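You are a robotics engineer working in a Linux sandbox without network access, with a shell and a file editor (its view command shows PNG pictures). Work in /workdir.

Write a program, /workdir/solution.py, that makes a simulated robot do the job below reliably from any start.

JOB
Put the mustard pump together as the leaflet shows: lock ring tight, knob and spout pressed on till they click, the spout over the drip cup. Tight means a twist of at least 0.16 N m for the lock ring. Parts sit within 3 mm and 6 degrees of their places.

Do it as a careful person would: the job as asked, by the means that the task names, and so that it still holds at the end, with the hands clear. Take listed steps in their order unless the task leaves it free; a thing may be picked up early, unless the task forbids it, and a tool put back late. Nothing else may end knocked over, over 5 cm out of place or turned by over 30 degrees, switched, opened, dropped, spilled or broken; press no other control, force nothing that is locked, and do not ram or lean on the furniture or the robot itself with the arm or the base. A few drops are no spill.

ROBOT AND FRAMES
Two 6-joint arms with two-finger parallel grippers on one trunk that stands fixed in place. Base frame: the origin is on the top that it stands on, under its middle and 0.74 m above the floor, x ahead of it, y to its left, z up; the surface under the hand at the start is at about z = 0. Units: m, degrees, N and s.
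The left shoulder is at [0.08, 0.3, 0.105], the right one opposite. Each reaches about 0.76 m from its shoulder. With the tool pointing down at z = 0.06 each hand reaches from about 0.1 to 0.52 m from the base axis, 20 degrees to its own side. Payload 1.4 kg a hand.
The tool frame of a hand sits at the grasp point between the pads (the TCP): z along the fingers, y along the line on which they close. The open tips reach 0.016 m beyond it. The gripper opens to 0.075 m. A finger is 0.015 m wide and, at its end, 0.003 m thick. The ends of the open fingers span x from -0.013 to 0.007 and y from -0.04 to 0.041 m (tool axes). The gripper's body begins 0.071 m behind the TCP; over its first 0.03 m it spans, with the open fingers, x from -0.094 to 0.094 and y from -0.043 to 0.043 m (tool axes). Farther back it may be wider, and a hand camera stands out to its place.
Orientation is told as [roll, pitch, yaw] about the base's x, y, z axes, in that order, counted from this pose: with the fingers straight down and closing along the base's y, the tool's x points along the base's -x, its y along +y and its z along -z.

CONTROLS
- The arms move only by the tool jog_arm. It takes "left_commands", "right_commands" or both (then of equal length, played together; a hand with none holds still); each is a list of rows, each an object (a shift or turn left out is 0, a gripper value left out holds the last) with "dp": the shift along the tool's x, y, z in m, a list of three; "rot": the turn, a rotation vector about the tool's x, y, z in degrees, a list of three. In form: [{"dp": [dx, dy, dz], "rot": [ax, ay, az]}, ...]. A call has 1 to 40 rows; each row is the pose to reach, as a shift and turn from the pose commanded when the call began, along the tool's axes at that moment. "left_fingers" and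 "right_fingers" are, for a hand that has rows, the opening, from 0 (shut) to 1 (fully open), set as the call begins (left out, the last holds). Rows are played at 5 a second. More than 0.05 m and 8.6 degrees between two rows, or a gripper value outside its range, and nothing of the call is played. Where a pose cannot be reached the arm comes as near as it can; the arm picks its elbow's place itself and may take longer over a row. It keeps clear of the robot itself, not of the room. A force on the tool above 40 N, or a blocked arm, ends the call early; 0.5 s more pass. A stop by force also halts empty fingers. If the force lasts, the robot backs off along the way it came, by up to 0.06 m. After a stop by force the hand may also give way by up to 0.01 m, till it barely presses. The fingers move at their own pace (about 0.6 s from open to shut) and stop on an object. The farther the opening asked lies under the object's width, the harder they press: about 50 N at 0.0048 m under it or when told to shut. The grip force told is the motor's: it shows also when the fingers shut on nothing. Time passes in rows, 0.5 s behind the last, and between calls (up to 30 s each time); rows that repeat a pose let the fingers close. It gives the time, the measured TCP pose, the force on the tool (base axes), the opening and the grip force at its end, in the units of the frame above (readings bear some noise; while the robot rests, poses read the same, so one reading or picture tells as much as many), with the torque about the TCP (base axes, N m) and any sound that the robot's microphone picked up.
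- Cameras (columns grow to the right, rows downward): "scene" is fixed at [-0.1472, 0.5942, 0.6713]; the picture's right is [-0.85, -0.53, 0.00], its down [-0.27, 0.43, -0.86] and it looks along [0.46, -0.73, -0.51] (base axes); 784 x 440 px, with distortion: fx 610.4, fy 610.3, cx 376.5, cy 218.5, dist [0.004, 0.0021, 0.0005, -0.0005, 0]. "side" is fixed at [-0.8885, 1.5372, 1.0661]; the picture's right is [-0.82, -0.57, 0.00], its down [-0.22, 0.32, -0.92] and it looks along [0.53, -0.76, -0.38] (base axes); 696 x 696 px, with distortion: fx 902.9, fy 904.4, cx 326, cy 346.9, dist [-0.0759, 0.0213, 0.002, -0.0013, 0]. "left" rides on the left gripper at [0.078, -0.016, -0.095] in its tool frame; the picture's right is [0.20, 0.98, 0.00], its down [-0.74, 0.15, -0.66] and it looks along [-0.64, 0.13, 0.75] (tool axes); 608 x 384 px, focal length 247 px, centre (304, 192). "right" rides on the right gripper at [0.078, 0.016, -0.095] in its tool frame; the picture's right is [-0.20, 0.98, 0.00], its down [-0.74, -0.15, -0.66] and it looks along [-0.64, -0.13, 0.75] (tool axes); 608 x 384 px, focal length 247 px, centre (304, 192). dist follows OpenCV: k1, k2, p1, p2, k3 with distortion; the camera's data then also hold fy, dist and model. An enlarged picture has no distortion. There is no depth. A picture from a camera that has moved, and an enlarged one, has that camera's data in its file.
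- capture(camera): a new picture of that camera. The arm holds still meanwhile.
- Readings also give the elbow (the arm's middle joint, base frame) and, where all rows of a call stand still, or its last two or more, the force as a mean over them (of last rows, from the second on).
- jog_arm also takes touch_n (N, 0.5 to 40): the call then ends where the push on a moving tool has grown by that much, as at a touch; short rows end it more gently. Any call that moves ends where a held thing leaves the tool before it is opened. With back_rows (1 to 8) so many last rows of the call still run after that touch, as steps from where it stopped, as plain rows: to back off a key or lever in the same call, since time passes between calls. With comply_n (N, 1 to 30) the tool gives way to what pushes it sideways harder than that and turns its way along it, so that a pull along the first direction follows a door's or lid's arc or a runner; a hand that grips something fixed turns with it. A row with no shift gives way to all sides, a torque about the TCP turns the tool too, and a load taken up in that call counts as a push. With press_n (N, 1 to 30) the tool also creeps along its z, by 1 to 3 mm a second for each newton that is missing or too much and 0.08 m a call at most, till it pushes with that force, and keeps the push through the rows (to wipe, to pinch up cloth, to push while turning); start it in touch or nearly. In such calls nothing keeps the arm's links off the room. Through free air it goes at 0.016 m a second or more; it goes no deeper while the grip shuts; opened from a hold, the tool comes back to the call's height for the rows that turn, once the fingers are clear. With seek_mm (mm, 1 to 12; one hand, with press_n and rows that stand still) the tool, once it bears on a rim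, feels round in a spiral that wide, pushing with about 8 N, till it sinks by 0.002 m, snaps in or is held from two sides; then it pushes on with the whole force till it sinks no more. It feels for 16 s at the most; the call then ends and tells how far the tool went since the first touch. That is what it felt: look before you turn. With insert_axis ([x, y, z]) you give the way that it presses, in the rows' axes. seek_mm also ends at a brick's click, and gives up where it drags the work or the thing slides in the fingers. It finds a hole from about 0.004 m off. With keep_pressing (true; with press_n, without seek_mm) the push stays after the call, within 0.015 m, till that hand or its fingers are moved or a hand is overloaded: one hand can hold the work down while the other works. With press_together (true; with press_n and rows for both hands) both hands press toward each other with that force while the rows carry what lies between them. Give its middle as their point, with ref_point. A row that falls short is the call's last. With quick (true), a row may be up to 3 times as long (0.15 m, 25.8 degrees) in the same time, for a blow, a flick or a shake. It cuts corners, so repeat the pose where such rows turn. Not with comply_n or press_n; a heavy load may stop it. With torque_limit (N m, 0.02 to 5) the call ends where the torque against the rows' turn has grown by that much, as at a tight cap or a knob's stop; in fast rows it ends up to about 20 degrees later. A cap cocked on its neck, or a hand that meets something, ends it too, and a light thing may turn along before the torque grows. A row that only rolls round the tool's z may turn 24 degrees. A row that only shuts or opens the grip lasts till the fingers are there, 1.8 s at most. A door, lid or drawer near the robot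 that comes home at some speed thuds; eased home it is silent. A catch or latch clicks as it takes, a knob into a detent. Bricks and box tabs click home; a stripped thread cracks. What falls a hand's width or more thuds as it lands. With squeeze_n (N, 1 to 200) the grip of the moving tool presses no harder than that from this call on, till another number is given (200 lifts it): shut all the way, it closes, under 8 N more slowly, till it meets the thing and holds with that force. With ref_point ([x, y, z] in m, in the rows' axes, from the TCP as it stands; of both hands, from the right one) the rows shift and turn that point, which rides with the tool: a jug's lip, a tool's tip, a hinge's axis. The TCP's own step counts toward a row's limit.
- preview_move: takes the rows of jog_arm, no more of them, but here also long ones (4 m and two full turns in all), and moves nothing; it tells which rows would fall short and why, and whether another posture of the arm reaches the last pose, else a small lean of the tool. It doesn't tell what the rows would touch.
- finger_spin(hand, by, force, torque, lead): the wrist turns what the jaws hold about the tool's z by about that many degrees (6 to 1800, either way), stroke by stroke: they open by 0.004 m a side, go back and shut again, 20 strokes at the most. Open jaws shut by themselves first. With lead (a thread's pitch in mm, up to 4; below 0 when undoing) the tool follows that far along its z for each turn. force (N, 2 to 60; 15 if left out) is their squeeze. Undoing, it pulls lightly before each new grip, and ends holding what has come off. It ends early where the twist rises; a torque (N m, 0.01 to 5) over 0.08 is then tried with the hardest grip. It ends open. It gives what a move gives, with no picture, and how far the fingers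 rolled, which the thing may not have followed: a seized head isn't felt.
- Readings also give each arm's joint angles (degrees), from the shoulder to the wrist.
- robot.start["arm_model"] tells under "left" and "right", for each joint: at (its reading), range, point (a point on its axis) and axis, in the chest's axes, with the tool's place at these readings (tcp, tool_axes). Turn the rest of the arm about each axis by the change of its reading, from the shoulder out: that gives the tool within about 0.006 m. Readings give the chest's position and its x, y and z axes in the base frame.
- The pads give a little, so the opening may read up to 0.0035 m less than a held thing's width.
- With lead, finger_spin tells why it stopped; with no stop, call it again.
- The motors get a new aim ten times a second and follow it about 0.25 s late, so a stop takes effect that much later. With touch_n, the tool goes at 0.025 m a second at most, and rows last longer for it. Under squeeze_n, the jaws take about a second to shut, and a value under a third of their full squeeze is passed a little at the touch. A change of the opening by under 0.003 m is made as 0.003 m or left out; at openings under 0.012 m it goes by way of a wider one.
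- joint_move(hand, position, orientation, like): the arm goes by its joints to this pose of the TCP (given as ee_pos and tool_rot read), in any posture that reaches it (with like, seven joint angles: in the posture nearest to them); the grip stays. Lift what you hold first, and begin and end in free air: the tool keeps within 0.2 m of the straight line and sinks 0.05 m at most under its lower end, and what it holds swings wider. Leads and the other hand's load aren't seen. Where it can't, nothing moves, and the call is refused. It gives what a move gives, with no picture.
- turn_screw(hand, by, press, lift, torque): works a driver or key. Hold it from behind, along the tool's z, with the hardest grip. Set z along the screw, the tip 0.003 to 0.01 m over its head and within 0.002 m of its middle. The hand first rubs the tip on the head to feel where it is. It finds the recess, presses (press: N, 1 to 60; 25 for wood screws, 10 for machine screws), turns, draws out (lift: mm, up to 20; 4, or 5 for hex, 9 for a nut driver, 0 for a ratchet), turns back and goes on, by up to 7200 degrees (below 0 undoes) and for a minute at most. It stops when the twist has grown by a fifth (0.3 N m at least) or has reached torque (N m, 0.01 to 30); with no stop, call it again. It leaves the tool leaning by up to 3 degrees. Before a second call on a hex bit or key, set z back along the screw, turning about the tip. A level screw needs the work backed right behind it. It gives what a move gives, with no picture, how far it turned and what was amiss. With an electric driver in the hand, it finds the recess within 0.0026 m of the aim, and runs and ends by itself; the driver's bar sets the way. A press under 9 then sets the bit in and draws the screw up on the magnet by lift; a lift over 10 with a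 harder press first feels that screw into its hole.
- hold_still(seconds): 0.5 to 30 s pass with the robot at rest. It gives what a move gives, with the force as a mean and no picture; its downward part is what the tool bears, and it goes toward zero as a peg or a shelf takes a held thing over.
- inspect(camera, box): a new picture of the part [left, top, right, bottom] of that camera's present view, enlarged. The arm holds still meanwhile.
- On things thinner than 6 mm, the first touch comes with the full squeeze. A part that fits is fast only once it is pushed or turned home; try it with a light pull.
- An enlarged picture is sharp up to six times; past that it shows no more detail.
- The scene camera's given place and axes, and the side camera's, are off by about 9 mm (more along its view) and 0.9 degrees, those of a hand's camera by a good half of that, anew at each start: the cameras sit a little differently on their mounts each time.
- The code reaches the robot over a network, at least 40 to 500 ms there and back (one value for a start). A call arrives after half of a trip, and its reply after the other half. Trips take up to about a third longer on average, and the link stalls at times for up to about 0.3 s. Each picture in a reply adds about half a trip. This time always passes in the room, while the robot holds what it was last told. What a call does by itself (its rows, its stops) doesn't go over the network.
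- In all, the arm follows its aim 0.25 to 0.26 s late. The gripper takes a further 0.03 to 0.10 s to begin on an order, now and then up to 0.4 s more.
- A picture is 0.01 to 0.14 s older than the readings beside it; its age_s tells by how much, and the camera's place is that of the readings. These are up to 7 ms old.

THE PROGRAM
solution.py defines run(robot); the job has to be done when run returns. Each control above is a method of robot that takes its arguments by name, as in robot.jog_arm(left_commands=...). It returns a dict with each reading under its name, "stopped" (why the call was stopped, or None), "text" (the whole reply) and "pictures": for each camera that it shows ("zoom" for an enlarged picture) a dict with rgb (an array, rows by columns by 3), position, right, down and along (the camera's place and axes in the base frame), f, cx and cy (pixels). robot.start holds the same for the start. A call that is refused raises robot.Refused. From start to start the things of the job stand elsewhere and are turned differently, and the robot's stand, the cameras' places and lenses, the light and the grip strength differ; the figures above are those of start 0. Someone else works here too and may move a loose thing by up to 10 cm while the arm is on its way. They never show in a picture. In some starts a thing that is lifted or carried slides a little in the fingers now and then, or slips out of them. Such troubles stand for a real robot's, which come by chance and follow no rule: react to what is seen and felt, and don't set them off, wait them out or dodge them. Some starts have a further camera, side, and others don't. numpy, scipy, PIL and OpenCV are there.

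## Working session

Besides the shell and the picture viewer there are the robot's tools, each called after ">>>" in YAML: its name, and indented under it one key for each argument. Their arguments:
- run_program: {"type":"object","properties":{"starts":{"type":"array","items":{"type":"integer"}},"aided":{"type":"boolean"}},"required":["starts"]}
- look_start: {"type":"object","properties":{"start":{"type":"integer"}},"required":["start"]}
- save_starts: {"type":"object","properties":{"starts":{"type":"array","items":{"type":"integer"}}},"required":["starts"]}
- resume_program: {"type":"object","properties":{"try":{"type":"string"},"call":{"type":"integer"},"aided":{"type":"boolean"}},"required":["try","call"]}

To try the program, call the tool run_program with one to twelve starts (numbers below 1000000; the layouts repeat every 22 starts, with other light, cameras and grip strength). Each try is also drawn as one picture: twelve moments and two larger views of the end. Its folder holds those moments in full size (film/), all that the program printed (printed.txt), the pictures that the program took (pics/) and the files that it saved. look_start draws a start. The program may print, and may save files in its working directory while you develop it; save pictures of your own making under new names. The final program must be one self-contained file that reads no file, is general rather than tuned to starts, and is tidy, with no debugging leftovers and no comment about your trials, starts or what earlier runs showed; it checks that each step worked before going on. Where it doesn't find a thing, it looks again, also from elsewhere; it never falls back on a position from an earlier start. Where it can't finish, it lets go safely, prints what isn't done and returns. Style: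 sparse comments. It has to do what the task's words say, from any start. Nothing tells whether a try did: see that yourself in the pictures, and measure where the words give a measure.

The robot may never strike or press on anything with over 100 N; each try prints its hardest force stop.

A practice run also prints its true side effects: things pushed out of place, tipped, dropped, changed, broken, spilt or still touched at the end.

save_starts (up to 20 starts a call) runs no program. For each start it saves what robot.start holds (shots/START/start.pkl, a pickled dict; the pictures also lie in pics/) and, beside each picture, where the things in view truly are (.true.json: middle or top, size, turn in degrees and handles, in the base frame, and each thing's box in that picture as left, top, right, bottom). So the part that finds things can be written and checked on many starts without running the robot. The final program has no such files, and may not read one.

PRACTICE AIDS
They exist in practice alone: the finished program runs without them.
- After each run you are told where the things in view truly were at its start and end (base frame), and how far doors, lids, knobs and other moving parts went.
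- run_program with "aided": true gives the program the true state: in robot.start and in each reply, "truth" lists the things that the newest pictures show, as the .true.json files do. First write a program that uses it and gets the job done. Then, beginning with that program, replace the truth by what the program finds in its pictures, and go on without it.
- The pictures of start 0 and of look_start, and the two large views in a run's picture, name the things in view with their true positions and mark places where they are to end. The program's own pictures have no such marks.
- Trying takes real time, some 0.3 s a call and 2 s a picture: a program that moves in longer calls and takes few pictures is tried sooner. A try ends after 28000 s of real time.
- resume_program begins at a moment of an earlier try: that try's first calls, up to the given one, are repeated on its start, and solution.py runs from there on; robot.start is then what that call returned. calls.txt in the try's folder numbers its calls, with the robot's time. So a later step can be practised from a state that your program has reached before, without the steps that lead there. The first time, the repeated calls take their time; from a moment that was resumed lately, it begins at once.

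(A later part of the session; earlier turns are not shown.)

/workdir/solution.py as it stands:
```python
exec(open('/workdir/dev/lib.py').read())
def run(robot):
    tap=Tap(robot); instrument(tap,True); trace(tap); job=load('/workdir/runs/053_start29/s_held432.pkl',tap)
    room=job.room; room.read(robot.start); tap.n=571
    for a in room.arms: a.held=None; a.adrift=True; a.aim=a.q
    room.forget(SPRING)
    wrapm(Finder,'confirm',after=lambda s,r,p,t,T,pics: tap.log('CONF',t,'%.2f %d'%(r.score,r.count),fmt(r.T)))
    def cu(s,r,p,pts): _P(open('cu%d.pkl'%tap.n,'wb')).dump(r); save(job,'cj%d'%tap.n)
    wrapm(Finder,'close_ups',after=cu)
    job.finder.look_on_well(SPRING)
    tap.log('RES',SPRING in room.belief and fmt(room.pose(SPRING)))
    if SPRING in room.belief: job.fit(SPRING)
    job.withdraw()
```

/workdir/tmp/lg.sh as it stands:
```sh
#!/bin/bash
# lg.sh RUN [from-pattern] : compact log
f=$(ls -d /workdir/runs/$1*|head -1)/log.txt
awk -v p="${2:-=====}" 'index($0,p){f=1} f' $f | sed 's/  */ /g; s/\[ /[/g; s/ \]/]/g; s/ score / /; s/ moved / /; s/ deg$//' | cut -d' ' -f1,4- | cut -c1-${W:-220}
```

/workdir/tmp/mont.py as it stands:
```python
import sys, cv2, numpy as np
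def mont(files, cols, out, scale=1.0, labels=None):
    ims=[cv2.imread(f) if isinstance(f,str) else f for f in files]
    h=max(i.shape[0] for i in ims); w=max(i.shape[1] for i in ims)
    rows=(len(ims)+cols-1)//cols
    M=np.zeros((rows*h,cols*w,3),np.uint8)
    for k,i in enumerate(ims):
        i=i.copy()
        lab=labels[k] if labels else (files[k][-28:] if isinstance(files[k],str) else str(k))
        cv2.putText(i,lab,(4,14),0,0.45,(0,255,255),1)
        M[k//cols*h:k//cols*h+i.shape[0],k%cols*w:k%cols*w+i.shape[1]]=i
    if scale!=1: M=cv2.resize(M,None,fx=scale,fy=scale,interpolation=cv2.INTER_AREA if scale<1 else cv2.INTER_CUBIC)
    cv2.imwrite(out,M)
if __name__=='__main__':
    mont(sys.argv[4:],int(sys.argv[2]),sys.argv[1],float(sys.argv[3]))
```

```bash
cd /workdir && cat src/g_motion.py src/i_find.py
```

```text
# ---------------------------------------------------------------- moving

STIFFNESS = np.array([80, 80, 80, 40, 10, 10])
FRICTION = np.array([0.25, 0.65, 0.85, 0.95, 0.5, 0.55]) * DEG
JOINT_WEIGHTS = np.array([1, 1, 1, 0.7, 0.5, 0.4])
OPENING, APPROACH = 0.075, 0.05
RAISED, REST = np.array([[0, -25, 85, 60, 90, 0], [-40, 15, 65, 60, 90, 0]]) * DEG


def read_tool(reply, hand):
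    R = Rotation.from_euler("xyz", reply[hand + "_tool_rot"], degrees=True).as_matrix()
    return pose(R, np.array(reply[hand + "_ee_pos"])) @ DOWN


def softness(hand, q):
    """How far the tool yields to each newton from below."""
    X = forward(hand, q[..., None, :] + np.eye(7, 6, -1) * 1e-5)[..., :3, 3]
    J = (X[..., 1:, :] - X[..., :1, :]) / 1e-5
    return length((J * J[..., 2:] / STIFFNESS[:, None]).sum(-2))


class Arm:
    def __init__(self, room, hand):
        self.room, self.hand, self.camera = room, hand, hand + " camera"
        self.aim, self.adrift, self.held, self.hold, self.gap = self.q, True, None, None, OPENING
        self.bend, self.offset, self.lead, self.friction = np.zeros(6), np.zeros(6), np.zeros(6), FRICTION

    @property
    def q(self):
        return self.room.belief.q[self.hand]

    @property
    def other(self):
        return next(arm for arm in self.room.arms if arm is not self)

    def tool(self, q=None):
        return forward(self.hand, (self.q if q is None else q) + self.room.belief.joint_error(self.hand))

    def carried(self, name):
        """The pose in the tool's frame of something that rides on it."""
        return inv(self.tool()) @ self.room.belief.pose(name)

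    def solve(self, T):
        """Joint angles for tool poses, and how far they keep from the arm's limits."""
        q, left = inverse(self.hand, T)
        q = q - self.room.belief.joint_error(self.hand)
        return q, np.minimum(np.minimum(q - LIMITS[0], LIMITS[1] - q).min(-1), (left - 0.004) * 8)

    def load(self):
        return np.zeros((0, 4)) if self.held is None else moved(self.carried(self.held), self.held.balls)

    def cloud(self, q=None, gap=None):
        q = self.q if q is None else q
        hand = moved(self.tool(q), hand_balls(self.hand, gap or self.gap, False))
        return Cloud(np.vstack([hand, arm_balls(self.hand, q)])), np.eye(4)

    def solids(self, T=None, gap=None):
        """The hand's exact shape at a tool pose; where none is given, as it is now and with the arm."""
        arm = [] if T is not None else [(Cloud(arm_balls(self.hand, self.q)), np.eye(4))]
        T, gap = self.tool() if T is None else T, self.gap if gap is None else gap
        body = Cloud(hand_balls(self.hand, gap)[-len(BODY_BALLS):])
        return [(FINGERS[side], T @ shift([0, side * gap / 2, 0])) for side in (1, -1)] + [(body, T)] + arm

    def room_left(self, qs, things, gap=None, fine=False, load=np.zeros((0, 4))):
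        """The least gap between the arm and the things, or the arm itself, at each set of joint angles."""
        gap, T = self.gap if gap is None else gap, self.tool(qs)
        arm = arm_balls(self.hand, qs + self.room.belief.joint_error(self.hand))
        rough = moved(T, np.vstack([hand_balls(self.hand, gap, False), load]))
        own = (length(rough[:, ::2, None, :3] - arm[:, None, :6, :3]) - rough[:, ::2, None, 3]).min((1, 2))
        own = 2 * (own - 0.035) if fine else np.where(own > 0.033, np.inf, own - 0.033)
        hand = moved(T, np.vstack([hand_balls(self.hand, gap), load])) if fine else rough
        return np.min([clearance(things, hand), clearance(things, arm), clearance(GUARDS, rough), own], axis=0)

    def give(self, q, push):
        """How far the soft joints yield to the load's weight and to a push down through it."""
        if self.held is None:
            return np.zeros(6)
        point = apply(self.carried(self.held), self.held.shape.centre[None] * [[1, 1, 1], [0, 0, 1]])
        forces = self.held.weight, -push
        return sum(jacobian(self.hand, q, p)[2] * f for p, f in zip(point, forces)) / STIFFNESS

    def anchor(self):
        """Commands the pose that the arm is in, so that the pose from which rows count is known."""
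        robot, last = self.room.robot, self.room.last
        self.aim, self.bend = inverse(self.hand, read_tool(last, self.hand))[0] - self.offset, np.zeros(6)
        with suppress(robot.Refused):
            self.room.read(robot.joint_move(hand=self.hand, position=last[self.hand + "_ee_pos"],
                                            orientation=last[self.hand + "_tool_rot"], like=last[self.hand + "_joint angles"]))
            self.adrift = False

    def play(self, aims, push=0, **options):
        """Plays rows of joint angles, ending with a push in N. Gives the last reply."""
        if self.adrift:
            self.anchor()
        if "fingers" in options:
            options[self.hand + "_fingers"] = float(np.clip(options.pop("fingers") / OPENING, 0, 1))
        bend, at = self.give(aims[-1], push), self.aim + self.offset + self.bend
        share = ramp(np.arange(1, len(aims) + 1), 0, max(len(aims) - 3, 1))[:, None]
        way = np.vstack([at, aims + self.offset + self.bend + share * (bend - self.bend)])
        pieces = (self.strides(way) * 0.8).astype(int) + 1
        rows = np.vstack([np.linspace(a, b, n + 1)[1:] for a, b, n in zip(way, way[1:], pieces)])
        for chunk in np.array_split(rows, (len(rows) + 39) // 40):
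            steps, at = untwist(inv(forward(self.hand, at)) @ forward(self.hand, chunk)), chunk[-1]
            options[self.hand + "_commands"] = [{"dp": s[:3].tolist(), "rot": (s[3:] / DEG).tolist()} for s in steps]
            reply = self.room.read(self.room.robot.jog_arm(**options))
            if reply["stopped"] or "out of reach" in reply["text"]:
                self.aim, self.adrift = self.q, True
                raise Stopped("the %s arm was stopped: %s" % (self.hand, reply["stopped"] or "out of reach"))
        self.aim, self.bend = aims[-1], bend
        return reply

    def follow(self, qs, dwell=2, **options):
        """Plays a way with each joint led by its friction, and comes to rest at its end."""
        qs, at, self.lead, leads = np.vstack([qs, [qs[-1]] * dwell]), self.q, np.zeros(6), []
        for q in np.vstack([qs[1:], qs[-1]]):
            moving = np.abs(q - at) > 0.1 * DEG
            self.lead, at = np.where(moving, np.sign(q - at), self.lead), np.where(moving, q, at)
            leads.append(self.lead * self.friction)
        return self.play(np.vstack([qs + leads, qs[-1]]), **options)

    def strides(self, qs):
        """The steps between joint angles, in rows at full pace."""
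        T = forward(self.hand, qs)
        step = untwist(inv(T[:-1]) @ T[1:])
        return np.max([length(step[:, :3]) / 0.035, length(step[:, 3:]) / (6 * DEG),
                       np.abs(np.diff(qs, axis=0)).max(1) / (8 * DEG)], axis=0)

    def rows(self, corners, pace=1.0, things=()):
        """Rows through the corners that start and end gently and go slowly close to the things."""
        way = [self.aim] + list(corners)
        fine = np.vstack([way[0]] + [np.linspace(a, b, 41)[1:] for a, b in zip(way, way[1:])])
        care = np.interp(self.room_left(fine[1:], things, load=self.load()), [0.005, 0.03], [3.5, 1])
        s = np.r_[0, np.cumsum(self.strides(fine) * care + 1e-9)] / pace
        n = int(s[-1]) + 3
        speed = np.minimum(np.minimum(np.arange(1, n + 1), np.arange(n, 0, -1)), 2.5)
        at = np.cumsum(speed) / speed.sum() * s[-1]
        return np.stack([np.interp(at, s, joint) for joint in fine.T], -1)

    def waypoints(self, ends, count):
        """Random postures: some between the ends and lifted, some with the tool drawn away from an end."""
        rng = self.room.rng
        lifted = ends[0] + rng.choice([0, 0, 0.3, 0.5, 0.7, 1, 1], (count, 1)) * (ends[1] - ends[0])
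        lifted[:, 1:4] += rng.uniform(0, 1, (count, 1)) * (RAISED - lifted)[:, 1:4]
        lifted += rng.normal(size=lifted.shape) * rng.uniform(0, 25 * DEG, (count, 1))
        up, back, aside = rng.uniform(0, 0.16, (3, count)) * (rng.random((3, count)) < 0.7)
        T = shift(0.3 * aside[:, None] * rng.normal(size=(count, 3))) @ raised(drawn_back(self.tool(ends[0]), back), up)
        return np.vstack([lifted, self.solve(T)[0]]).clip(LIMITS[0] + 3 * DEG, LIMITS[1] - 3 * DEG)

    def route(self, goal, things, gap):
        """Corners of a free way through the joints' space, from two trees that grow towards each other."""
        load, ends, wanted = self.load(), np.array([self.q, goal]), 0.025
        tight = self.room_left(ends, things, gap, load=load) - 0.002
        steps = lambda a, b, size: np.linspace(a, b, int(np.abs(a - b).max() / (size * DEG)) + 3)

        def free(qs):
            away = length(self.tool(qs)[:, None, :3, 3] - self.tool(ends)[:, :3, 3])
            need = (tight + 0.2 * (away - 0.04).clip(0) * (away / 0.15).clip(0, 1)).min(1).clip(None, wanted)
            return self.room_left(qs, things, gap, load=load) >= need

        def shortened(way):
            way = np.vstack([steps(a, b, 20)[1:] for a, b in zip(way, way[1:])])
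            corners, at = [self.q], -1
            while at < len(way) - 1:
                at = next((k for k in range(len(way) - 1, at + 1, -1) if free(steps(corners[-1], way[k], 2)).all()), at + 1)
                corners.append(way[at])
            return corners[1:]

        if tight[1] < -0.015:
            return None
        if free(steps(*ends, 2)).all():
            return [goal]
        trees = [[self.q]], [[goal]]
        for k, wanted in enumerate(np.interp(np.arange(60), [20, 60], [0.025, 0.012])):
            mine, others = trees[k % 2], trees[1 - k % 2]
            tips, far = (np.array([way[-1] for way in tree]) for tree in (mine, others))
            apart = cdist(tips * JOINT_WEIGHTS, far * JOINT_WEIGHTS) * self.room.rng.uniform(1, 2, (len(tips), len(far)))
            near, meet = np.unravel_index(np.argsort(apart, axis=None)[:8], apart.shape)
            aims = np.vstack([far[meet], self.waypoints(ends[::1 - k % 2 * 2], 12)])
            near = np.r_[near, cdist(aims[len(near):] * JOINT_WEIGHTS, tips * JOINT_WEIGHTS).argmin(1)]
            lines = [steps(tips[n], aim, 2.5) for n, aim in zip(near, aims)]
            oks = np.split(free(np.vstack(lines)), np.cumsum([len(line) for line in lines])[:-1])
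            for i, (n, line, ok) in enumerate(zip(near, lines, oks)):
                if ok.all() and i < len(meet):
                    return shortened((mine[n] + others[meet[i]][::-1])[::1 - k % 2 * 2])
                reach = len(ok) - 1 if ok.all() else int(0.8 * ok.argmin())
                if reach > 1:
                    mine.append(mine[n] + [line[reach]])
        return None

    def travel(self, goal, fingers=None):
        """Goes to joint angles round whatever is in the way. An empty hand may open or close meanwhile."""
        gap = self.gap if fingers is None else max(self.gap, fingers)
        if np.abs(goal - self.q).max() < 0.5 * DEG and abs(self.gap - (fingers or self.gap)) < 3 * MM:
            return
        things = lambda: self.room.things(self.held) + [self.other.cloud()]
        shared, alone = (self.room_left(goal[None], some, gap, load=self.load())[0] for some in ([self.other.cloud()], []))
        corners = self.route(goal, things(), gap) if shared >= min(alone, 0.015) else None
        if corners is None and self.other.held is None and not self.other.parked():
            self.other.park()
            corners = self.route(goal, things(), gap)
        if corners is None:
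            raise NoWay("no free way for the %s arm" % self.hand)
        self.follow(self.rows(corners, 0.8 if self.held else 1.0, things()), 4, **({} if fingers is None else {"fingers": fingers}))
        if length((self.tool() - self.tool(goal))[:3, 3]) > 0.03:
            raise Failed("the %s arm fell short" % self.hand)
        self.learn(0.6)

    def learn(self, share):
        """Puts the last move's miss down partly to a lasting offset and partly to friction."""
        miss = self.q - self.aim
        if np.abs(miss).max() > 5 * DEG:
            return
        offset = np.clip(self.offset - share * miss, -2.5 * DEG, 2.5 * DEG)
        self.aim, self.offset = self.aim + self.offset - offset, offset
        self.friction = np.clip(0.95 * self.friction + 0.05 * FRICTION - 0.3 * self.lead * miss.clip(-FRICTION, FRICTION),
                                0.7 * FRICTION, 1.7 * FRICTION)

    def relax(self):
        """Stops pressing on anything, and forgets the offsets that a blocked move may have taught."""
        self.aim, self.offset, self.friction = self.aim + self.offset, np.zeros(6), FRICTION
        self.play([self.q] * 2)

    def parked(self):
        return np.abs(self.q - REST).max() < 6 * DEG

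    def park(self):
        if not self.parked():
            self.travel(REST)

    def line(self, T, step=0.01):
        """Joint angles along a straight way of the tool from its aim to T."""
        start = self.tool(self.aim)
        d = untwist(inv(start) @ T)
        n = int(max(length(d[:3]), length(d[3:]) * 0.15) / step) + 1
        return self.solve(start @ twist(np.linspace(0, 1, n + 1)[1:, None] * d))[0].clip(*LIMITS)

    def glide(self, T, step=0.01, **options):
        return self.follow(self.line(T, step), **options)

    def settle(self, T, within=1.0 * MM, tries=3, step=0.008, point=np.zeros(3)):
        """Brings the tool to rest at T. Gives how far a point of it is off."""
        for _ in range(tries):
            self.glide(T, step)
            self.learn(0.4)
            off = length((self.tool() - T)[:3] @ np.r_[point, 1])
            if off < within:
                break
        return off

    def grip(self, gap, squeeze=200):
        self.play([self.aim] * 5, fingers=gap, squeeze_n=squeeze)

    def let_go(self):
        """Eases off, opens and draws back."""
        self.play([self.q])
        self.grip(min(max(self.hold.loose, self.gap + 0.008 * (self.gap < self.hold.open - 3 * MM)), OPENING))
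        self.held = None
        self.glide(drawn_back(self.tool(), APPROACH), 0.007)


# ---------------------------------------------------------------- finding the parts

CELL = 3 * MM
REGION = np.array([[-0.33, -0.49, 0], [0.23, 0.43, 0.15]])
LOOKS = ["white", "black", "steel", "red", "yellow"]
TILTS_AT_REST = {BALL: (0,), SPRING: (0, 90), LID: (0, 6), KNOB: (0, 15, 65, 180), RING: (0, 18, 90, 180),
                 BARREL: (0, 87, 180), CUP: (0, 15, 90, 180), PLUNGER: (0, 45, 95), SPOUT: (0, -95, 95, -112, 112, -80, 80)}
LEVEL = {0, 65, 87, 90, 95, -95, 180}
LEDGES = [grid(np.linspace(-0.145, -0.075, 6), np.linspace(-0.064, 0.064, 9), 0.012),
          grid(np.linspace(-0.06, 0.06, 9), np.linspace(-0.05, 0.05, 8), 0.134)]
NEIGHBOURHOOD = grid(np.linspace(-0.12, 0.12, 9), np.linspace(-0.12, 0.12, 9), 0.03)
HOLDERS = {BALL: BALL_STAND + 23 * EZ, SPRING: SPRING_HOLDER + 12 * EZ}


def looks(pic, screens, behind):
    """For each pixel, how much it looks like each stuff and, last, whether it counts."""
< truncated lines 279-307 >
...array([[pic.f, 0, pic.c[0]], [0, pic.f, pic.c[1]], [0, 0, 1]]) @ (inv(pic.T) @ pose(CELL * np.eye(3), lo))[:3]
            depth = (P[2, 0] * np.arange(nx) + P[2, 1] * np.arange(ny)[:, None]).astype(np.float32)
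            for k in range(nz):
                H = np.c_[P[:, :2], P[:, 2] * k + P[:, 3]]
                layer = cv2.warpPerspective(maps, H, (nx, ny), flags=cv2.INTER_LINEAR | cv2.WARP_INVERSE_MAP)
                sums[k] += layer * (depth > 0.06 - H[2, 2])[..., None]
        self.views = sums[..., -1].T
        self.share = np.ascontiguousarray((sums[..., :-1] / (sums[..., -1:] + 0.25)).T)

    def at(self, X, stuff):
        i = np.rint((X - self.lo) / CELL).astype(np.int32)
        inside = ((i >= 0) & (i < self.size)).all(-1)
        return self.share[stuff, i[..., 0] * inside, i[..., 1] * inside, i[..., 2] * inside] * inside

    def match(self, part, tilt, Ts):
        """How well a part at each pose fills its stuff and leaves free air round it."""
        X, stuff, expected = template(part, tilt)
        share, count = self.at(apply(Ts, X), stuff), len(X) - len(expected)
        return share[:, :count].mean(1) * (1 - ramp(share[:, count:], expected + 0.15, 0.9).mean(1)) ** 1.5

    def clear(self, shape, T):
        """Takes out what a known thing accounts for."""
        i = np.argwhere(self.share.max(0) > 0.2)
        X = apply(inv(T), self.lo + CELL * i)
        near = ((X > shape.lo - 0.005) & (X < shape.hi + 0.005)).all(1)
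        i = i[near][shape.distance(X[near], False) < (2 if shape is BOARD else 5) * MM].T
        self.share[:, i[0], i[1], i[2]] = 0

    def leads(self, part):
        """The spots where most of a part's stuff is seen that nothing accounts for."""
        seen = ramp(self.share[template(part, 0)[1][0], :, :, 1:9], 0.7, 0.95) * (self.views[:, :, 1:9] > 1.5)
        mass = gaussian_filter(seen.mean(2), 6, mode="constant")
        i = np.argwhere((mass == maximum_filter(mass, 31)) & (mass > 0.01))
        return np.c_[self.lo[:2] + CELL * i, np.full(len(i), 0.02)][np.argsort(-mass[i[:, 0], i[:, 1]])]

    def cloths(self):
        """Balls that fill what is red or yellow and stands on the table."""
        coloured = (self.share[3:].max(0) > 0.7) & (self.views > 1.5)
        X = self.lo + CELL * (np.argwhere(np.logical_and.accumulate(coloured[::5, ::5, 2::4], axis=2)) * [5, 5, 4] + [0, 0, 2])
        return np.c_[X, np.full(len(X), 0.006)]


def rest(part, tilt):
    """A part lying at a tilt, centred over the origin with its lowest point at zero."""
    T = turn(EX, tilt * DEG) @ shift(-part.shape.centre)
    return raised(T, -moved(T, part.balls)[:, 2].min())


@cache
def template(part, tilt, count=80):
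    """Points just inside a part and then just outside it, the stuff nearest to each, and the share
    of the views from above in which those outside are seen against the part."""
    shape, T = part.shape, rest(part, tilt)
    X = np.random.default_rng(0).uniform(shape.lo - 0.011, shape.hi + 0.011, (8000, 3))
    X = X[(np.abs(shape.distance(X, False) - 8 * MM) < 3 * MM) & (apply(T, X)[:, 2] > 0)]
    views = (turn(EZ, np.arange(10) * 2.4) @ turn(EY, np.linspace(15, 55, 10) * DEG))[:, :3, 2] @ T[:3, :3]
    expected = np.mean([shape.hides(X - 0.2 * v, 9 * v, MM) for v in views], axis=0)
    X, expected = X[expected < 0.35][:count], expected[expected < 0.35][:count]
    stuffs, d = zip(*shape.distances(X, False))
    stuff, d = np.array([LOOKS.index(s) for s in stuffs])[np.argmin(d, 0)], np.min(d, 0)
    outward = unit(np.transpose([shape.distance(X + 1e-5 * e, False) - d for e in np.eye(3)]) * 1e5)
    return np.vstack([X - outward * (d[:, None] + 3 * MM), X]), np.r_[stuff, stuff], expected


def apart(part, A, B):
    """How far a part is moved between poses, not counting turns that leave it as it is."""
    X = part.shape.centre + np.diag(part.shape.hi - part.shape.centre) * [not part.round, not part.round, part is not BALL]
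    return length(apply(A, np.vstack([X, 2 * part.shape.centre - X])) - apply(B, np.vstack([X, 2 * part.shape.centre - X]))).max(-1)


def doubt_at_rest(part, tilt, T, mm, deg):
    flat = tilt in LEVEL
    return doubt_of(part, T, (mm, mm, mm * (0.3 if flat else 1)), (0.1 * deg, 0.1 * deg, deg) if flat else deg)


class Finder:
    def __init__(self, room):
        self.room = room

    def guesses(self, volume, part, floors):
        """The tilts and poses at which a part matches the volume best."""
        step, found = 1 + (part is LID), []
        xy = grid(*(volume.lo[k] + CELL * np.arange(0, volume.size[k], step) for k in (0, 1)), 0)
        for floor in floors:
            k = int((floor - volume.lo[2]) / CELL)
            low = volume.share[template(part, 0)[1].min(), :, :, k + 1:k + 6].max(2)
            near = xy[maximum_filter(low, 7 + 16 * (part in (PLUNGER, SPOUT, KNOB, BARREL)))[::step, ::step].ravel() > 0.5]
            for tilt in TILTS_AT_REST[part]:
                X, stuff, expected = template(part, tilt)
                for yaw in [0] if part.round and tilt % 180 == 0 else np.arange(0, 360, 12):
                    T, places = raised(turn(EZ, yaw * DEG) @ rest(part, tilt), floor), near
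                    for k in (slice(0, 4), slice(4, 16)):
                        places = places[volume.at(places[:, None] + apply(T, X[k]), stuff[k]).mean(1) > 0.35]
                    score = volume.match(part, tilt, shift(places) @ T) - 0.04 * (tilt != 0)
                    found += [(score[k], tilt, shift(places[k]) @ T) for k in np.argsort(-score)[:15]]
        kept = []
        for score, tilt, T in sorted(found, key=lambda f: -f[0])[:2500]:
            same = np.array([K for t, K in kept if t == tilt]).reshape(-1, 4, 4)
            close = length((same - T) @ np.r_[part.shape.centre, 1]) < 0.04
            if len(same) < 8 and close.sum() < 1 + 2 * (part is PLUNGER and tilt > 0) and (apart(part, same, T) > 0.02).all():
                kept.append((tilt, T))
        return kept + [(tilt, about(apply(T, part.shape.centre[None])[0], turn(EZ, np.pi)) @ T) for tilt, T in kept
                       if part is LID or part is BARREL and tilt % 180 or 0 < tilt < 30]

    def rate(self, volume, part, tilt, Ts):
        """The match, less what speaks against a pose: floating, sinking in, standing over the board's edge, or an odd tilt."""
        supports = [(TABLE, np.eye(4))] + self.room.solids(part)
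        gap = clearance(supports, moved(Ts, part.balls), 0.02)
        odd = 0.05 * (tilt != 0 and part is not SPOUT) + 0.1 * (lean(Ts) > 135 * DEG) * (part is not KNOB)
        centre = (inv(self.room.pose("board")) @ Ts)[:, :3] @ np.r_[part.shape.centre, 1]
        overhang = (np.abs(centre[:, :2]) - [0.145, 0.295]).max(1) * (tilt % 180 == 0) * (centre[:, 2] > part.shape.centre[2] + 0.006)
        return volume.match(part, tilt, Ts) - 0.3 * ramp(np.abs(gap), 2 * MM, 0.015) - 0.2 * ramp(overhang, 0, 0.005) - odd

    def refine(self, volume, part, tilt, T):
        for size in (1, 1, 0.6, 0.3):
            root = np.linalg.cholesky(doubt_at_rest(part, tilt, T, 2.5 * size, 6 * size))
            Ts = T @ twist(np.vstack([np.zeros(6), self.room.rng.normal(size=(100, 6)) @ root.T]))
            best = Ts[np.argsort(-self.rate(volume, part, tilt, Ts))[:6]]
            T = best[0] @ twist(untwist(inv(best[0]) @ best).mean(0))
        return self.rate(volume, part, tilt, T[None])[0], tilt, T

    def confirm(self, part, tilt, T, pics):
        """Fits a part's outline in the pictures that show it best."""
        screens, X = self.room.screens(part), apply(T, part.balls[::-3, :3])
        worth = [pic.sees(X, screens).mean() ** 2 * (pic.f / length(pic.T[:3, 3] - X[0])) ** 0.5 for pic in pics]
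        best = [pics[k] for k in np.argsort(worth)[::-1][:5] if worth[k] > 0]
        return fit_pose(part.shape, T, best, doubt_at_rest(part, tilt, T, 2.5, 5), screens, slack=1.2 * MM)

    def candidates(self, volume, part, pics):
        """Rated fits of a part, the best first."""
        if part in HOLDERS:
            T = self.room.pose("board") @ shift(HOLDERS[part] * MM)
            fit = max((self.confirm(part, 0, T @ spin, pics) for spin in SPINS[::9]), key=Fit.merit)
            if fit.merit() > 0.4 and volume.at(apply(fit.T, template(part, 0)[0][:80]), template(part, 0)[1][0]).mean() > 0.4:
                return [(1 + fit.merit(), 0, fit)]
        guesses = sorted((self.refine(volume, part, *guess) for guess in self.guesses(volume, part, (0, 0.012))), key=lambda g: -g[0])
        fits = [(tilt, self.confirm(part, tilt, T, pics)) for score, tilt, T in guesses[:12] if score > guesses[0][0] - 0.25]
        return sorted(((self.rate(volume, part, tilt, fit.T[None])[0] + fit.merit(), tilt, fit) for tilt, fit in fits), key=lambda c: -c[0])

    def volume(self, pics, lo, hi):
        room, (leaflet, at) = self.room, self.room.leaflet
        B = room.pose("board")
        volume = Volume(room.placed(pics), lo, hi, room.screens("board"), (B @ at)[0, 3])
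        for shape, T in room.solids() + [(leaflet, B @ at @ shift([0.004, 0, 0]))]:
            volume.clear(shape, T)
        return volume

    def accept(self, part, tilt, fit):
        self.room.belief.put(part, "board", fit.T, doubt_at_rest(part, tilt, fit.T, 2, 3))

    def close_ups(self, part, points):
        """Enlarged pictures of the points from up to three sides."""
        room, pics = self.room, []
        near = room.arms[int(points[:, 1].mean() < 0)]
        for arm in [near] * 3 + [near.other] * 3:
            if len(pics) < 3:
                room.post(arm, points, beside=[pic.T[:3, 3] for pic in pics], without=[part], height=(35, 80))
                wide = room.picture(arm.camera)
                if wide.sees(points).mean() > 0.5 and room.register(wide):
                    pics.append(room.picture(arm.camera, points))
                else:
                    arm.park()
        return room.placed(pics)

    def look_on_well(self, part):
        """Tries a part's outline all over the well's foot and the lid, where its colour doesn't tell it apart."""
        room = self.room
        for ledge in LEDGES:
            spots, screens, fits = apply(room.pose("well"), ledge), room.screens(part), []
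            pics = self.close_ups(part, spots + 0.02 * EZ * (np.arange(len(spots)) % 3)[:, None])
            for tilt in set(TILTS_AT_REST[part]) & LEVEL:
                Ts = np.vstack(shift(spots)[:, None] @ SPINS[::36 if part.round and tilt % 180 == 0 else 2]) @ rest(part, tilt)
                for T in Ts[clearance(room.solids(part), moved(raised(Ts, 0.007), part.balls)) > -0.005]:
                    fits.append((tilt, fit_pose(part.shape, T, pics[:1], doubt_at_rest(part, tilt, T, 5, 6), screens, searches=1)))
            fits = [(tilt, self.confirm(part, tilt, fit.T, pics)) for tilt, fit in sorted(fits, key=lambda f: -f[1].merit())[:30]]
            if fits and max(fit.merit() for tilt, fit in fits) > 0.5:
                return self.accept(part, *max(fits, key=lambda f: f[1].merit()))

    def look_closer(self, part, spot):
        """Looks for a part round a spot. Tells whether it is there."""
        room, size = self.room, max(part.shape.radius, 0.05)
        pics = self.close_ups(part, spot + np.vstack([grid((-size, size), (-size, size), z) for z in (-0.02, max(spot[2], 0.04))]))
        reach = np.array([size + 0.045, size + 0.045, 0])
        found = self.candidates(self.volume(pics, spot * [1, 1, 0] - reach, spot * [1, 1, 0] + reach + 0.15 * EZ), part, pics)
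        if len(pics) > 1 and found and found[0][0] > 0.95:
            self.accept(part, *found[0][1:])
        return part in room.belief

    def find(self, parts, pics):
        """Finds parts in the pictures, and looks closer where they leave a doubt."""
        room, doubts = self.room, {}
        volume = self.volume(pics, *(REGION + room.pose("board")[:3, 3] * [1, 1, 0]))
        for part in sorted(parts, key=list(TILTS_AT_REST).index):
            (score, tilt, fit), *others = self.candidates(volume, part, pics) or [(0, 0, None)]
            if score > 0.95:
                self.accept(part, tilt, fit)
                volume.clear(part.shape, fit.T)
            if score < 1.15 or len(parts) == 1 or any(s > score - 0.06 and apart(part, f.T, fit.T) > 6 * MM for s, t, f in others):
                doubts[part] = score, tilt, fit
        balls = moved(inv(room.pose("board")), volume.cloths())
        if KNOB in room.belief and not room.cloths and (np.abs(balls[:, 1]) > 0.36).any():
            room.cloths = [(Cloud(balls[np.abs(balls[:, 1]) > 0.36]), np.eye(4))]
        for part, (score, tilt, fit) in doubts.items():
            room.forget(part)
            spots = list(apply(fit.T, part.shape.centre[None]) if score > 0.85 else []) + list(volume.leads(part)[:3])
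            if not any(self.look_closer(part, spot) for spot in spots) and score > 1.15:
                self.accept(part, tilt, fit)

    def search(self, parts, pics=()):
        """Finds parts: in the pictures given or round their last place, and then everywhere from new sides."""
        room, pics = self.room, list(pics)
        near = [room.pose(part)[:3, 3] * [1, 1, 0] + NEIGHBOURHOOD for part in parts if part in room.belief]
        room.wary = True
        for part in parts:
            room.forget(part)
        for cells in ([None] if pics else near) + [apply(room.pose("board"), WORKTOP)] * 2:
            if cells is not None:
                pics = room.look_round(cells, pics, room.arms)
            self.find([part for part in parts if part not in room.belief], pics)
            if all(part in room.belief for part in parts):
                break
        if len(parts) == 1 and parts[0] not in room.belief:
            self.look_on_well(parts[0])
        room.wary = False
        if not all(part in room.belief for part in parts):
            raise Lost("not found: " + ", ".join(part.name for part in parts if part not in room.belief))

    def find_well(self):
        """Finds the well, with what is on it, after it was moved."""
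        room = self.room
        pics = room.look_round(room.pose("well")[:3, 3] + NEIGHBOURHOOD, [], [arm for arm in room.arms if not arm.held])
        offsets = room.rng.uniform(-1, 1, (6000, 6)) * [0.11, 0.11, 0, 0, 0, 0.5]
        jar = np.vstack([grid(np.linspace(-0.06, 0.06, 4), np.linspace(-0.05, 0.05, 4), z) for z in (0.03, 0.07, 0.12)])
        Ts = room.pose("well") @ twist(offsets)
        yellow = sum(likeness(pic.colour(pic.rgb_at(pic.project(apply(Ts, jar))[0], 1)), "yellow").mean(1) for pic in room.placed(pics))
        fit = max((fit_pose(WELL, T, pics, spread((8, 8, 0.3), (0.1, 0.1, 8)), FIXTURES[1:], slack=MM)
                   for T in Ts[np.argsort(-yellow)[:12]]), key=Fit.merit)
        if fit.merit() < 0.4:
            raise Lost("not found: well")
        room.belief.put("well", "board", fit.T, spread((2, 2, 0.1), (0.03, 0.03, 1.5)))
```

```bash
cd /workdir && cd runs/054_start29 && python3 ../../tmp/mont.py ../../tmp/m.jpg 3 0.8 o586_l_spring.jpg o587_s_spring.jpg o589_l_spring.jpg o592_l_spring.jpg o598_l_spring.jpg o604_l_spring.jpg; cd ../..; W=200 tmp/lg.sh 054_start29 | grep -E "GRASP|TROUBLE" | head -30
```

```text
#581 GRASP spring left 0 tilt 32 [296.9 -81.6 34.4] yaw 157.2 lean 90.2
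#598 TROUBLE Failed the hand does not get to the spring truth [0.315, -0.047, 0.034] yaw -23.0 tilt 90 well [0.397, -0.133] -105.0
#745 GRASP spring right 0 tilt 0 [296.3 -82.0 34.9] yaw 156.7 lean 90.1
#764 TROUBLE Failed the hand does not get to the spring truth [0.315, -0.047, 0.034] yaw -23.0 tilt 90 well [0.397, -0.133] -105.0
#906 GRASP spring right 0 tilt 46 [331.9 0.5 34.8] yaw -23.5 lean 90.0
#923 TROUBLE Failed the hand does not get to the spring truth [0.315, -0.047, 0.034] yaw -23.0 tilt 90 well [0.397, -0.133] -105.0
#1067 GRASP spring left 0 tilt 32 [296.3 -82.3 34.9] yaw 157.6 lean 90.1
#1083 TROUBLE Failed the hand does not get to the spring truth [0.315, -0.047, 0.034] yaw -23.0 tilt 90 well [0.397, -0.133] -105.0
#1226 GRASP spring right 0 tilt 40 [296.3 -82.4 34.9] yaw 157.1 lean 90.0
#1242 TROUBLE Failed the hand does not get to the spring truth [0.315, -0.047, 0.034] yaw -23.0 tilt 90 well [0.397, -0.133] -105.0
#1388 GRASP spring left 0 tilt 12 [331.4 0.2 34.4] yaw -23.0 lean 89.9
#1405 TROUBLE Failed the hand does not get to the spring truth [0.315, -0.047, 0.034] yaw -23.0 tilt 90 well [0.397, -0.133] -105.0
#1553 GRASP spring left 0 tilt 30 [295.9 -82.5 35.0] yaw 156.6 lean 90.0
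#1571 TROUBLE Failed the hand does not get to the spring truth [0.315, -0.047, 0.034] yaw -23.0 tilt 90 well [0.397, -0.133] -105.0
#1712 GRASP spring right 0 tilt 0 [296.2 -82.5 34.6] yaw 156.9 lean 90.1
#1730 TROUBLE Failed the hand does not get to the spring truth [0.315, -0.047, 0.034] yaw -23.0 tilt 90 well [0.397, -0.133] -105.0
#1810 GRASP spring right 0 tilt 31 [223.6 -281.4 22.9] yaw 175.1 lean 89.6
#1814 TROUBLE Shifted the well is not where it was truth [0.23, -0.238, 0.022] yaw 175.0 tilt 90 well [0.375, -0.174] -84.0
#1849 GRASP spring right 0 tilt 8 [223.8 -281.2 23.0] yaw 174.4 lean 90.2
#1860 TROUBLE Stopped the right arm was stopped: stopped in row 13 (right hand): the held thing left the tool; the commanded pose is now the measured one truth [0.231, -0.237, 0.022] yaw 173.0 tilt 90
#1885 GRASP spring right 0 tilt 18 [233.9 -191.0 22.1] yaw -7.8 lean 90.4
```

View /workdir/tmp/m.jpg

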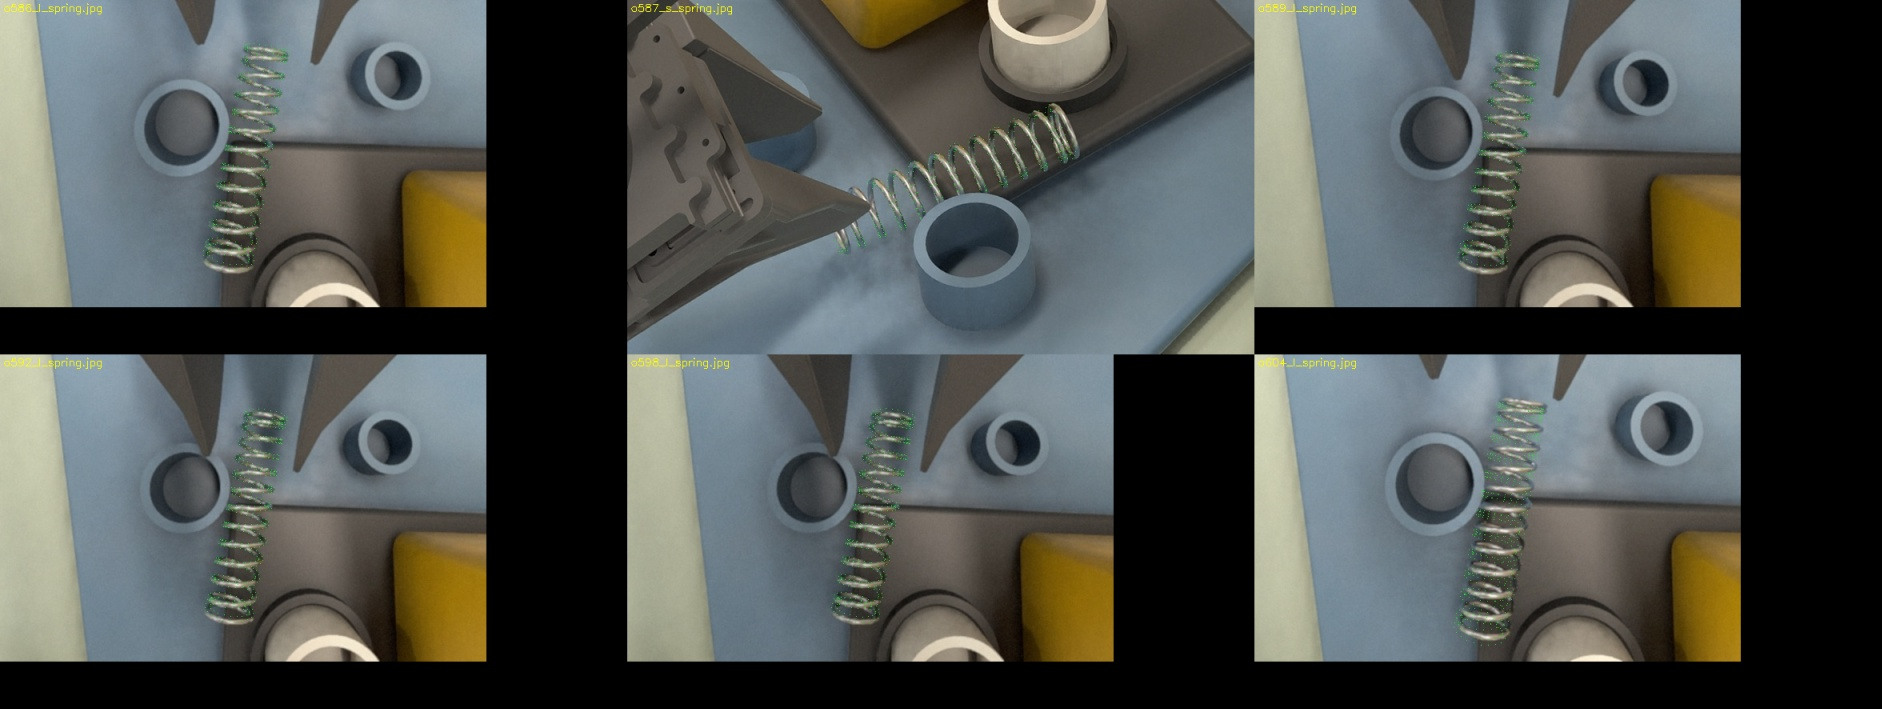

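```bash
cd /workdir && sed -n 1,80p dev/lib.py | cut -c1-160 | head -5; cat tmp/build.sh; ls dev tmp | head -120; grep -n "def load\|def save\|def devrun\|def trace\|def instrument" -A12 dev/*.py | grep -v "^dev/lib" | head -120
```

```text
import os; os.environ.setdefault("OPENBLAS_NUM_THREADS","1")
import glob,sys,pickle,json,os,time
sys.path.insert(0,'/workdir/tmp')
from mont import mont
for _f in sorted(glob.glob('/workdir/src/*.py')): exec(compile(open(_f).read(),_f,'exec'))
#!/bin/bash
# build.sh [dev] : the single file; with dev, logging is appended
cd /workdir
cat src/*.py > solution.py
if [ "$1" = dev ]; then
  python3 - >> solution.py <<'P'
s=open('/workdir/dev/lib.py').read()
print('\n\nimport os,sys,pickle,json,time')
print(s[s.index('np.set_printoptions'):])
print('def run(robot): devrun(robot)')
P
fi
python3 -c "import ast;ast.parse(open('solution.py').read())"; wc solution.py
dev:
__pycache__
ba.py
drop.py
f1.py
f2.py
fd0.pkl
fd1.pkl
fd10.pkl
fd11.pkl
fd13.pkl
fd14.pkl
fd15.pkl
fd16.pkl
fd18.pkl
fd19.pkl
fd20.pkl
fd21.pkl
fd3.pkl
fd4.pkl
fd5.pkl
fd6.pkl
fd7.pkl
fd8.pkl
fd9.pkl
fitk.py
k0.py
k1.py
kin0.py
lay0.pkl
lay1.pkl
lay10.pkl
lay11.pkl
lay13.pkl
lay14.pkl
lay15.pkl
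lay16.pkl
lay17.pkl
lay18.pkl
lay19.pkl
lay20.pkl
lay21.pkl
lay3.pkl
lay4.pkl
lay5.pkl
lay6.pkl
lay7.pkl
lay8.pkl
lay9.pkl
lib.py
m1.py
m2.py
m3.py
m4.py
m5.py
m6.py
models.py
replay.py
sfm.py
sfm2.py
sv0.pkl
sv1.pkl
sv10.pkl
sv11.pkl
sv13.pkl
sv14.pkl
sv15.pkl
sv16.pkl
sv18.pkl
sv19.pkl
sv20.pkl
sv21.pkl
sv3.pkl
sv4.pkl
sv5.pkl
sv6.pkl
sv7.pkl
sv8.pkl
sv9.pkl
t1.py
t2.py
t3.py
t4.py
t5.py
t6.py
t7.py

tmp:
__pycache__
a.png
a.py
a0.png
a1.png
all.sh
b.png
b.py
b1.py
build.sh
c.py
d.py
e.py
e1.py
e2.py
e3.py
ed.py
ev.sh
f.py
f1.py
f2.py
f3.py
g_old.py
good_046.py
l1.py
l13.jpg
l5.jpg
lg.sh
m.jpg
m.png
m1.png
m2.png
dev/ba.py:17:    def save(s): pickle.dump({k:getattr(s,k) for k in('Ts','X','P','T','cal','Tp')},open(s.d+'/ba.pkl','wb'))
dev/ba.py:18:    def load(s):
dev/ba.py-19-        s.__dict__.update(pickle.load(open(s.d+'/ba.pkl','rb')))
dev/ba.py-20-        for n in P0: s.P[n]={k:s.P.get(n,{}).get(k,v) for k,v in P0[n].items()}
dev/ba.py-21-    def pics(s,i):
dev/ba.py-22-        h,n,r,w,z=s.log[i]; M=inv(rd(r,h))@s.T0[i]
dev/ba.py-23-        bl=[(FINGERS[k],inv(M)@shift([0,k*.0375,0])) for k in(1,-1)]+[(PALM,inv(M))]
dev/ba.py-24-        return [Picture(p,s.Ts[i],[(a,b@shift([dx,dy,dz])) for a,b in bl for dx,dy,dz in((0,0,0),(0,.004,.004),(0,-.004,.004))]) for p in(w,z)]
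dev/ba.py-25-    def pred(s,i,c):
dev/ba.py-26-        h,n,r,w,z=s.log[i]; q=inverse(h,rd(r,h))[0]
dev/ba.py-27-        return forward(h,q+c[:6])@inv(forward(h,q))@s.T0[i]@twist(c[6:])
dev/ba.py-28-    def step(s,tolmm,names,free=True):
dev/ba.py-29-        n=len(s.log); o=6*n; col={}
dev/ba.py-30-        for h in SIDE: col[h]=o; o+=12
--
dev/k1.py:3:def loadpic(p):
dev/k1.py-4-    j=json.load(open(p.replace('.png','.json'))); j['rgb']=np.array(PIL.Image.open(p).convert('RGB')); return j
dev/k1.py-5-if __name__=='__main__':
dev/k1.py-6-    R='/workdir/runs/026_start8/pics/'
dev/k1.py-7-    print(json.load(open(R+'419_zoom.json')))
--
--
--
--
--
dev/replay.py:3:def loadpic(p):
dev/replay.py-4-    j=json.load(open(p.replace('.png','.json'))); j['rgb']=np.array(PIL.Image.open(p).convert('RGB')); return j
dev/replay.py-5-class Fake:
dev/replay.py-6-    Refused=Exception
dev/replay.py-7-    def __init__(s,n): s.start=pickle.load(open(f'/workdir/shots/{n}/start.pkl','rb')); s.n=0; s.truth={}
dev/replay.py-8-    def capture(s,camera): return {'pictures':{camera:s.next}}
dev/replay.py-9-    def inspect(s,camera,box): return {'pictures':{'zoom':s.next}}
dev/replay.py-10-    def log(s,*a): pass
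dev/replay.py-11-def replay(run,n,verbose=True):
dev/replay.py-12-    """re-registers the pictures of a survey run; gives job with .pics"""
dev/replay.py-13-    rb=Fake(n); job=Job(rb); room=job.room; fs=sorted(f for f in glob.glob(run+'/pics/*.png') if '/000_' not in f); job.pics=[]; out=[]
dev/replay.py-14-    rb.truth=load(run+'/s_survey.pkl',type('T',(),{})()).room.robot.truth
dev/replay.py-15-    park=np.r_[REST[0],RAISED[1:]] if '027' in run else REST
```

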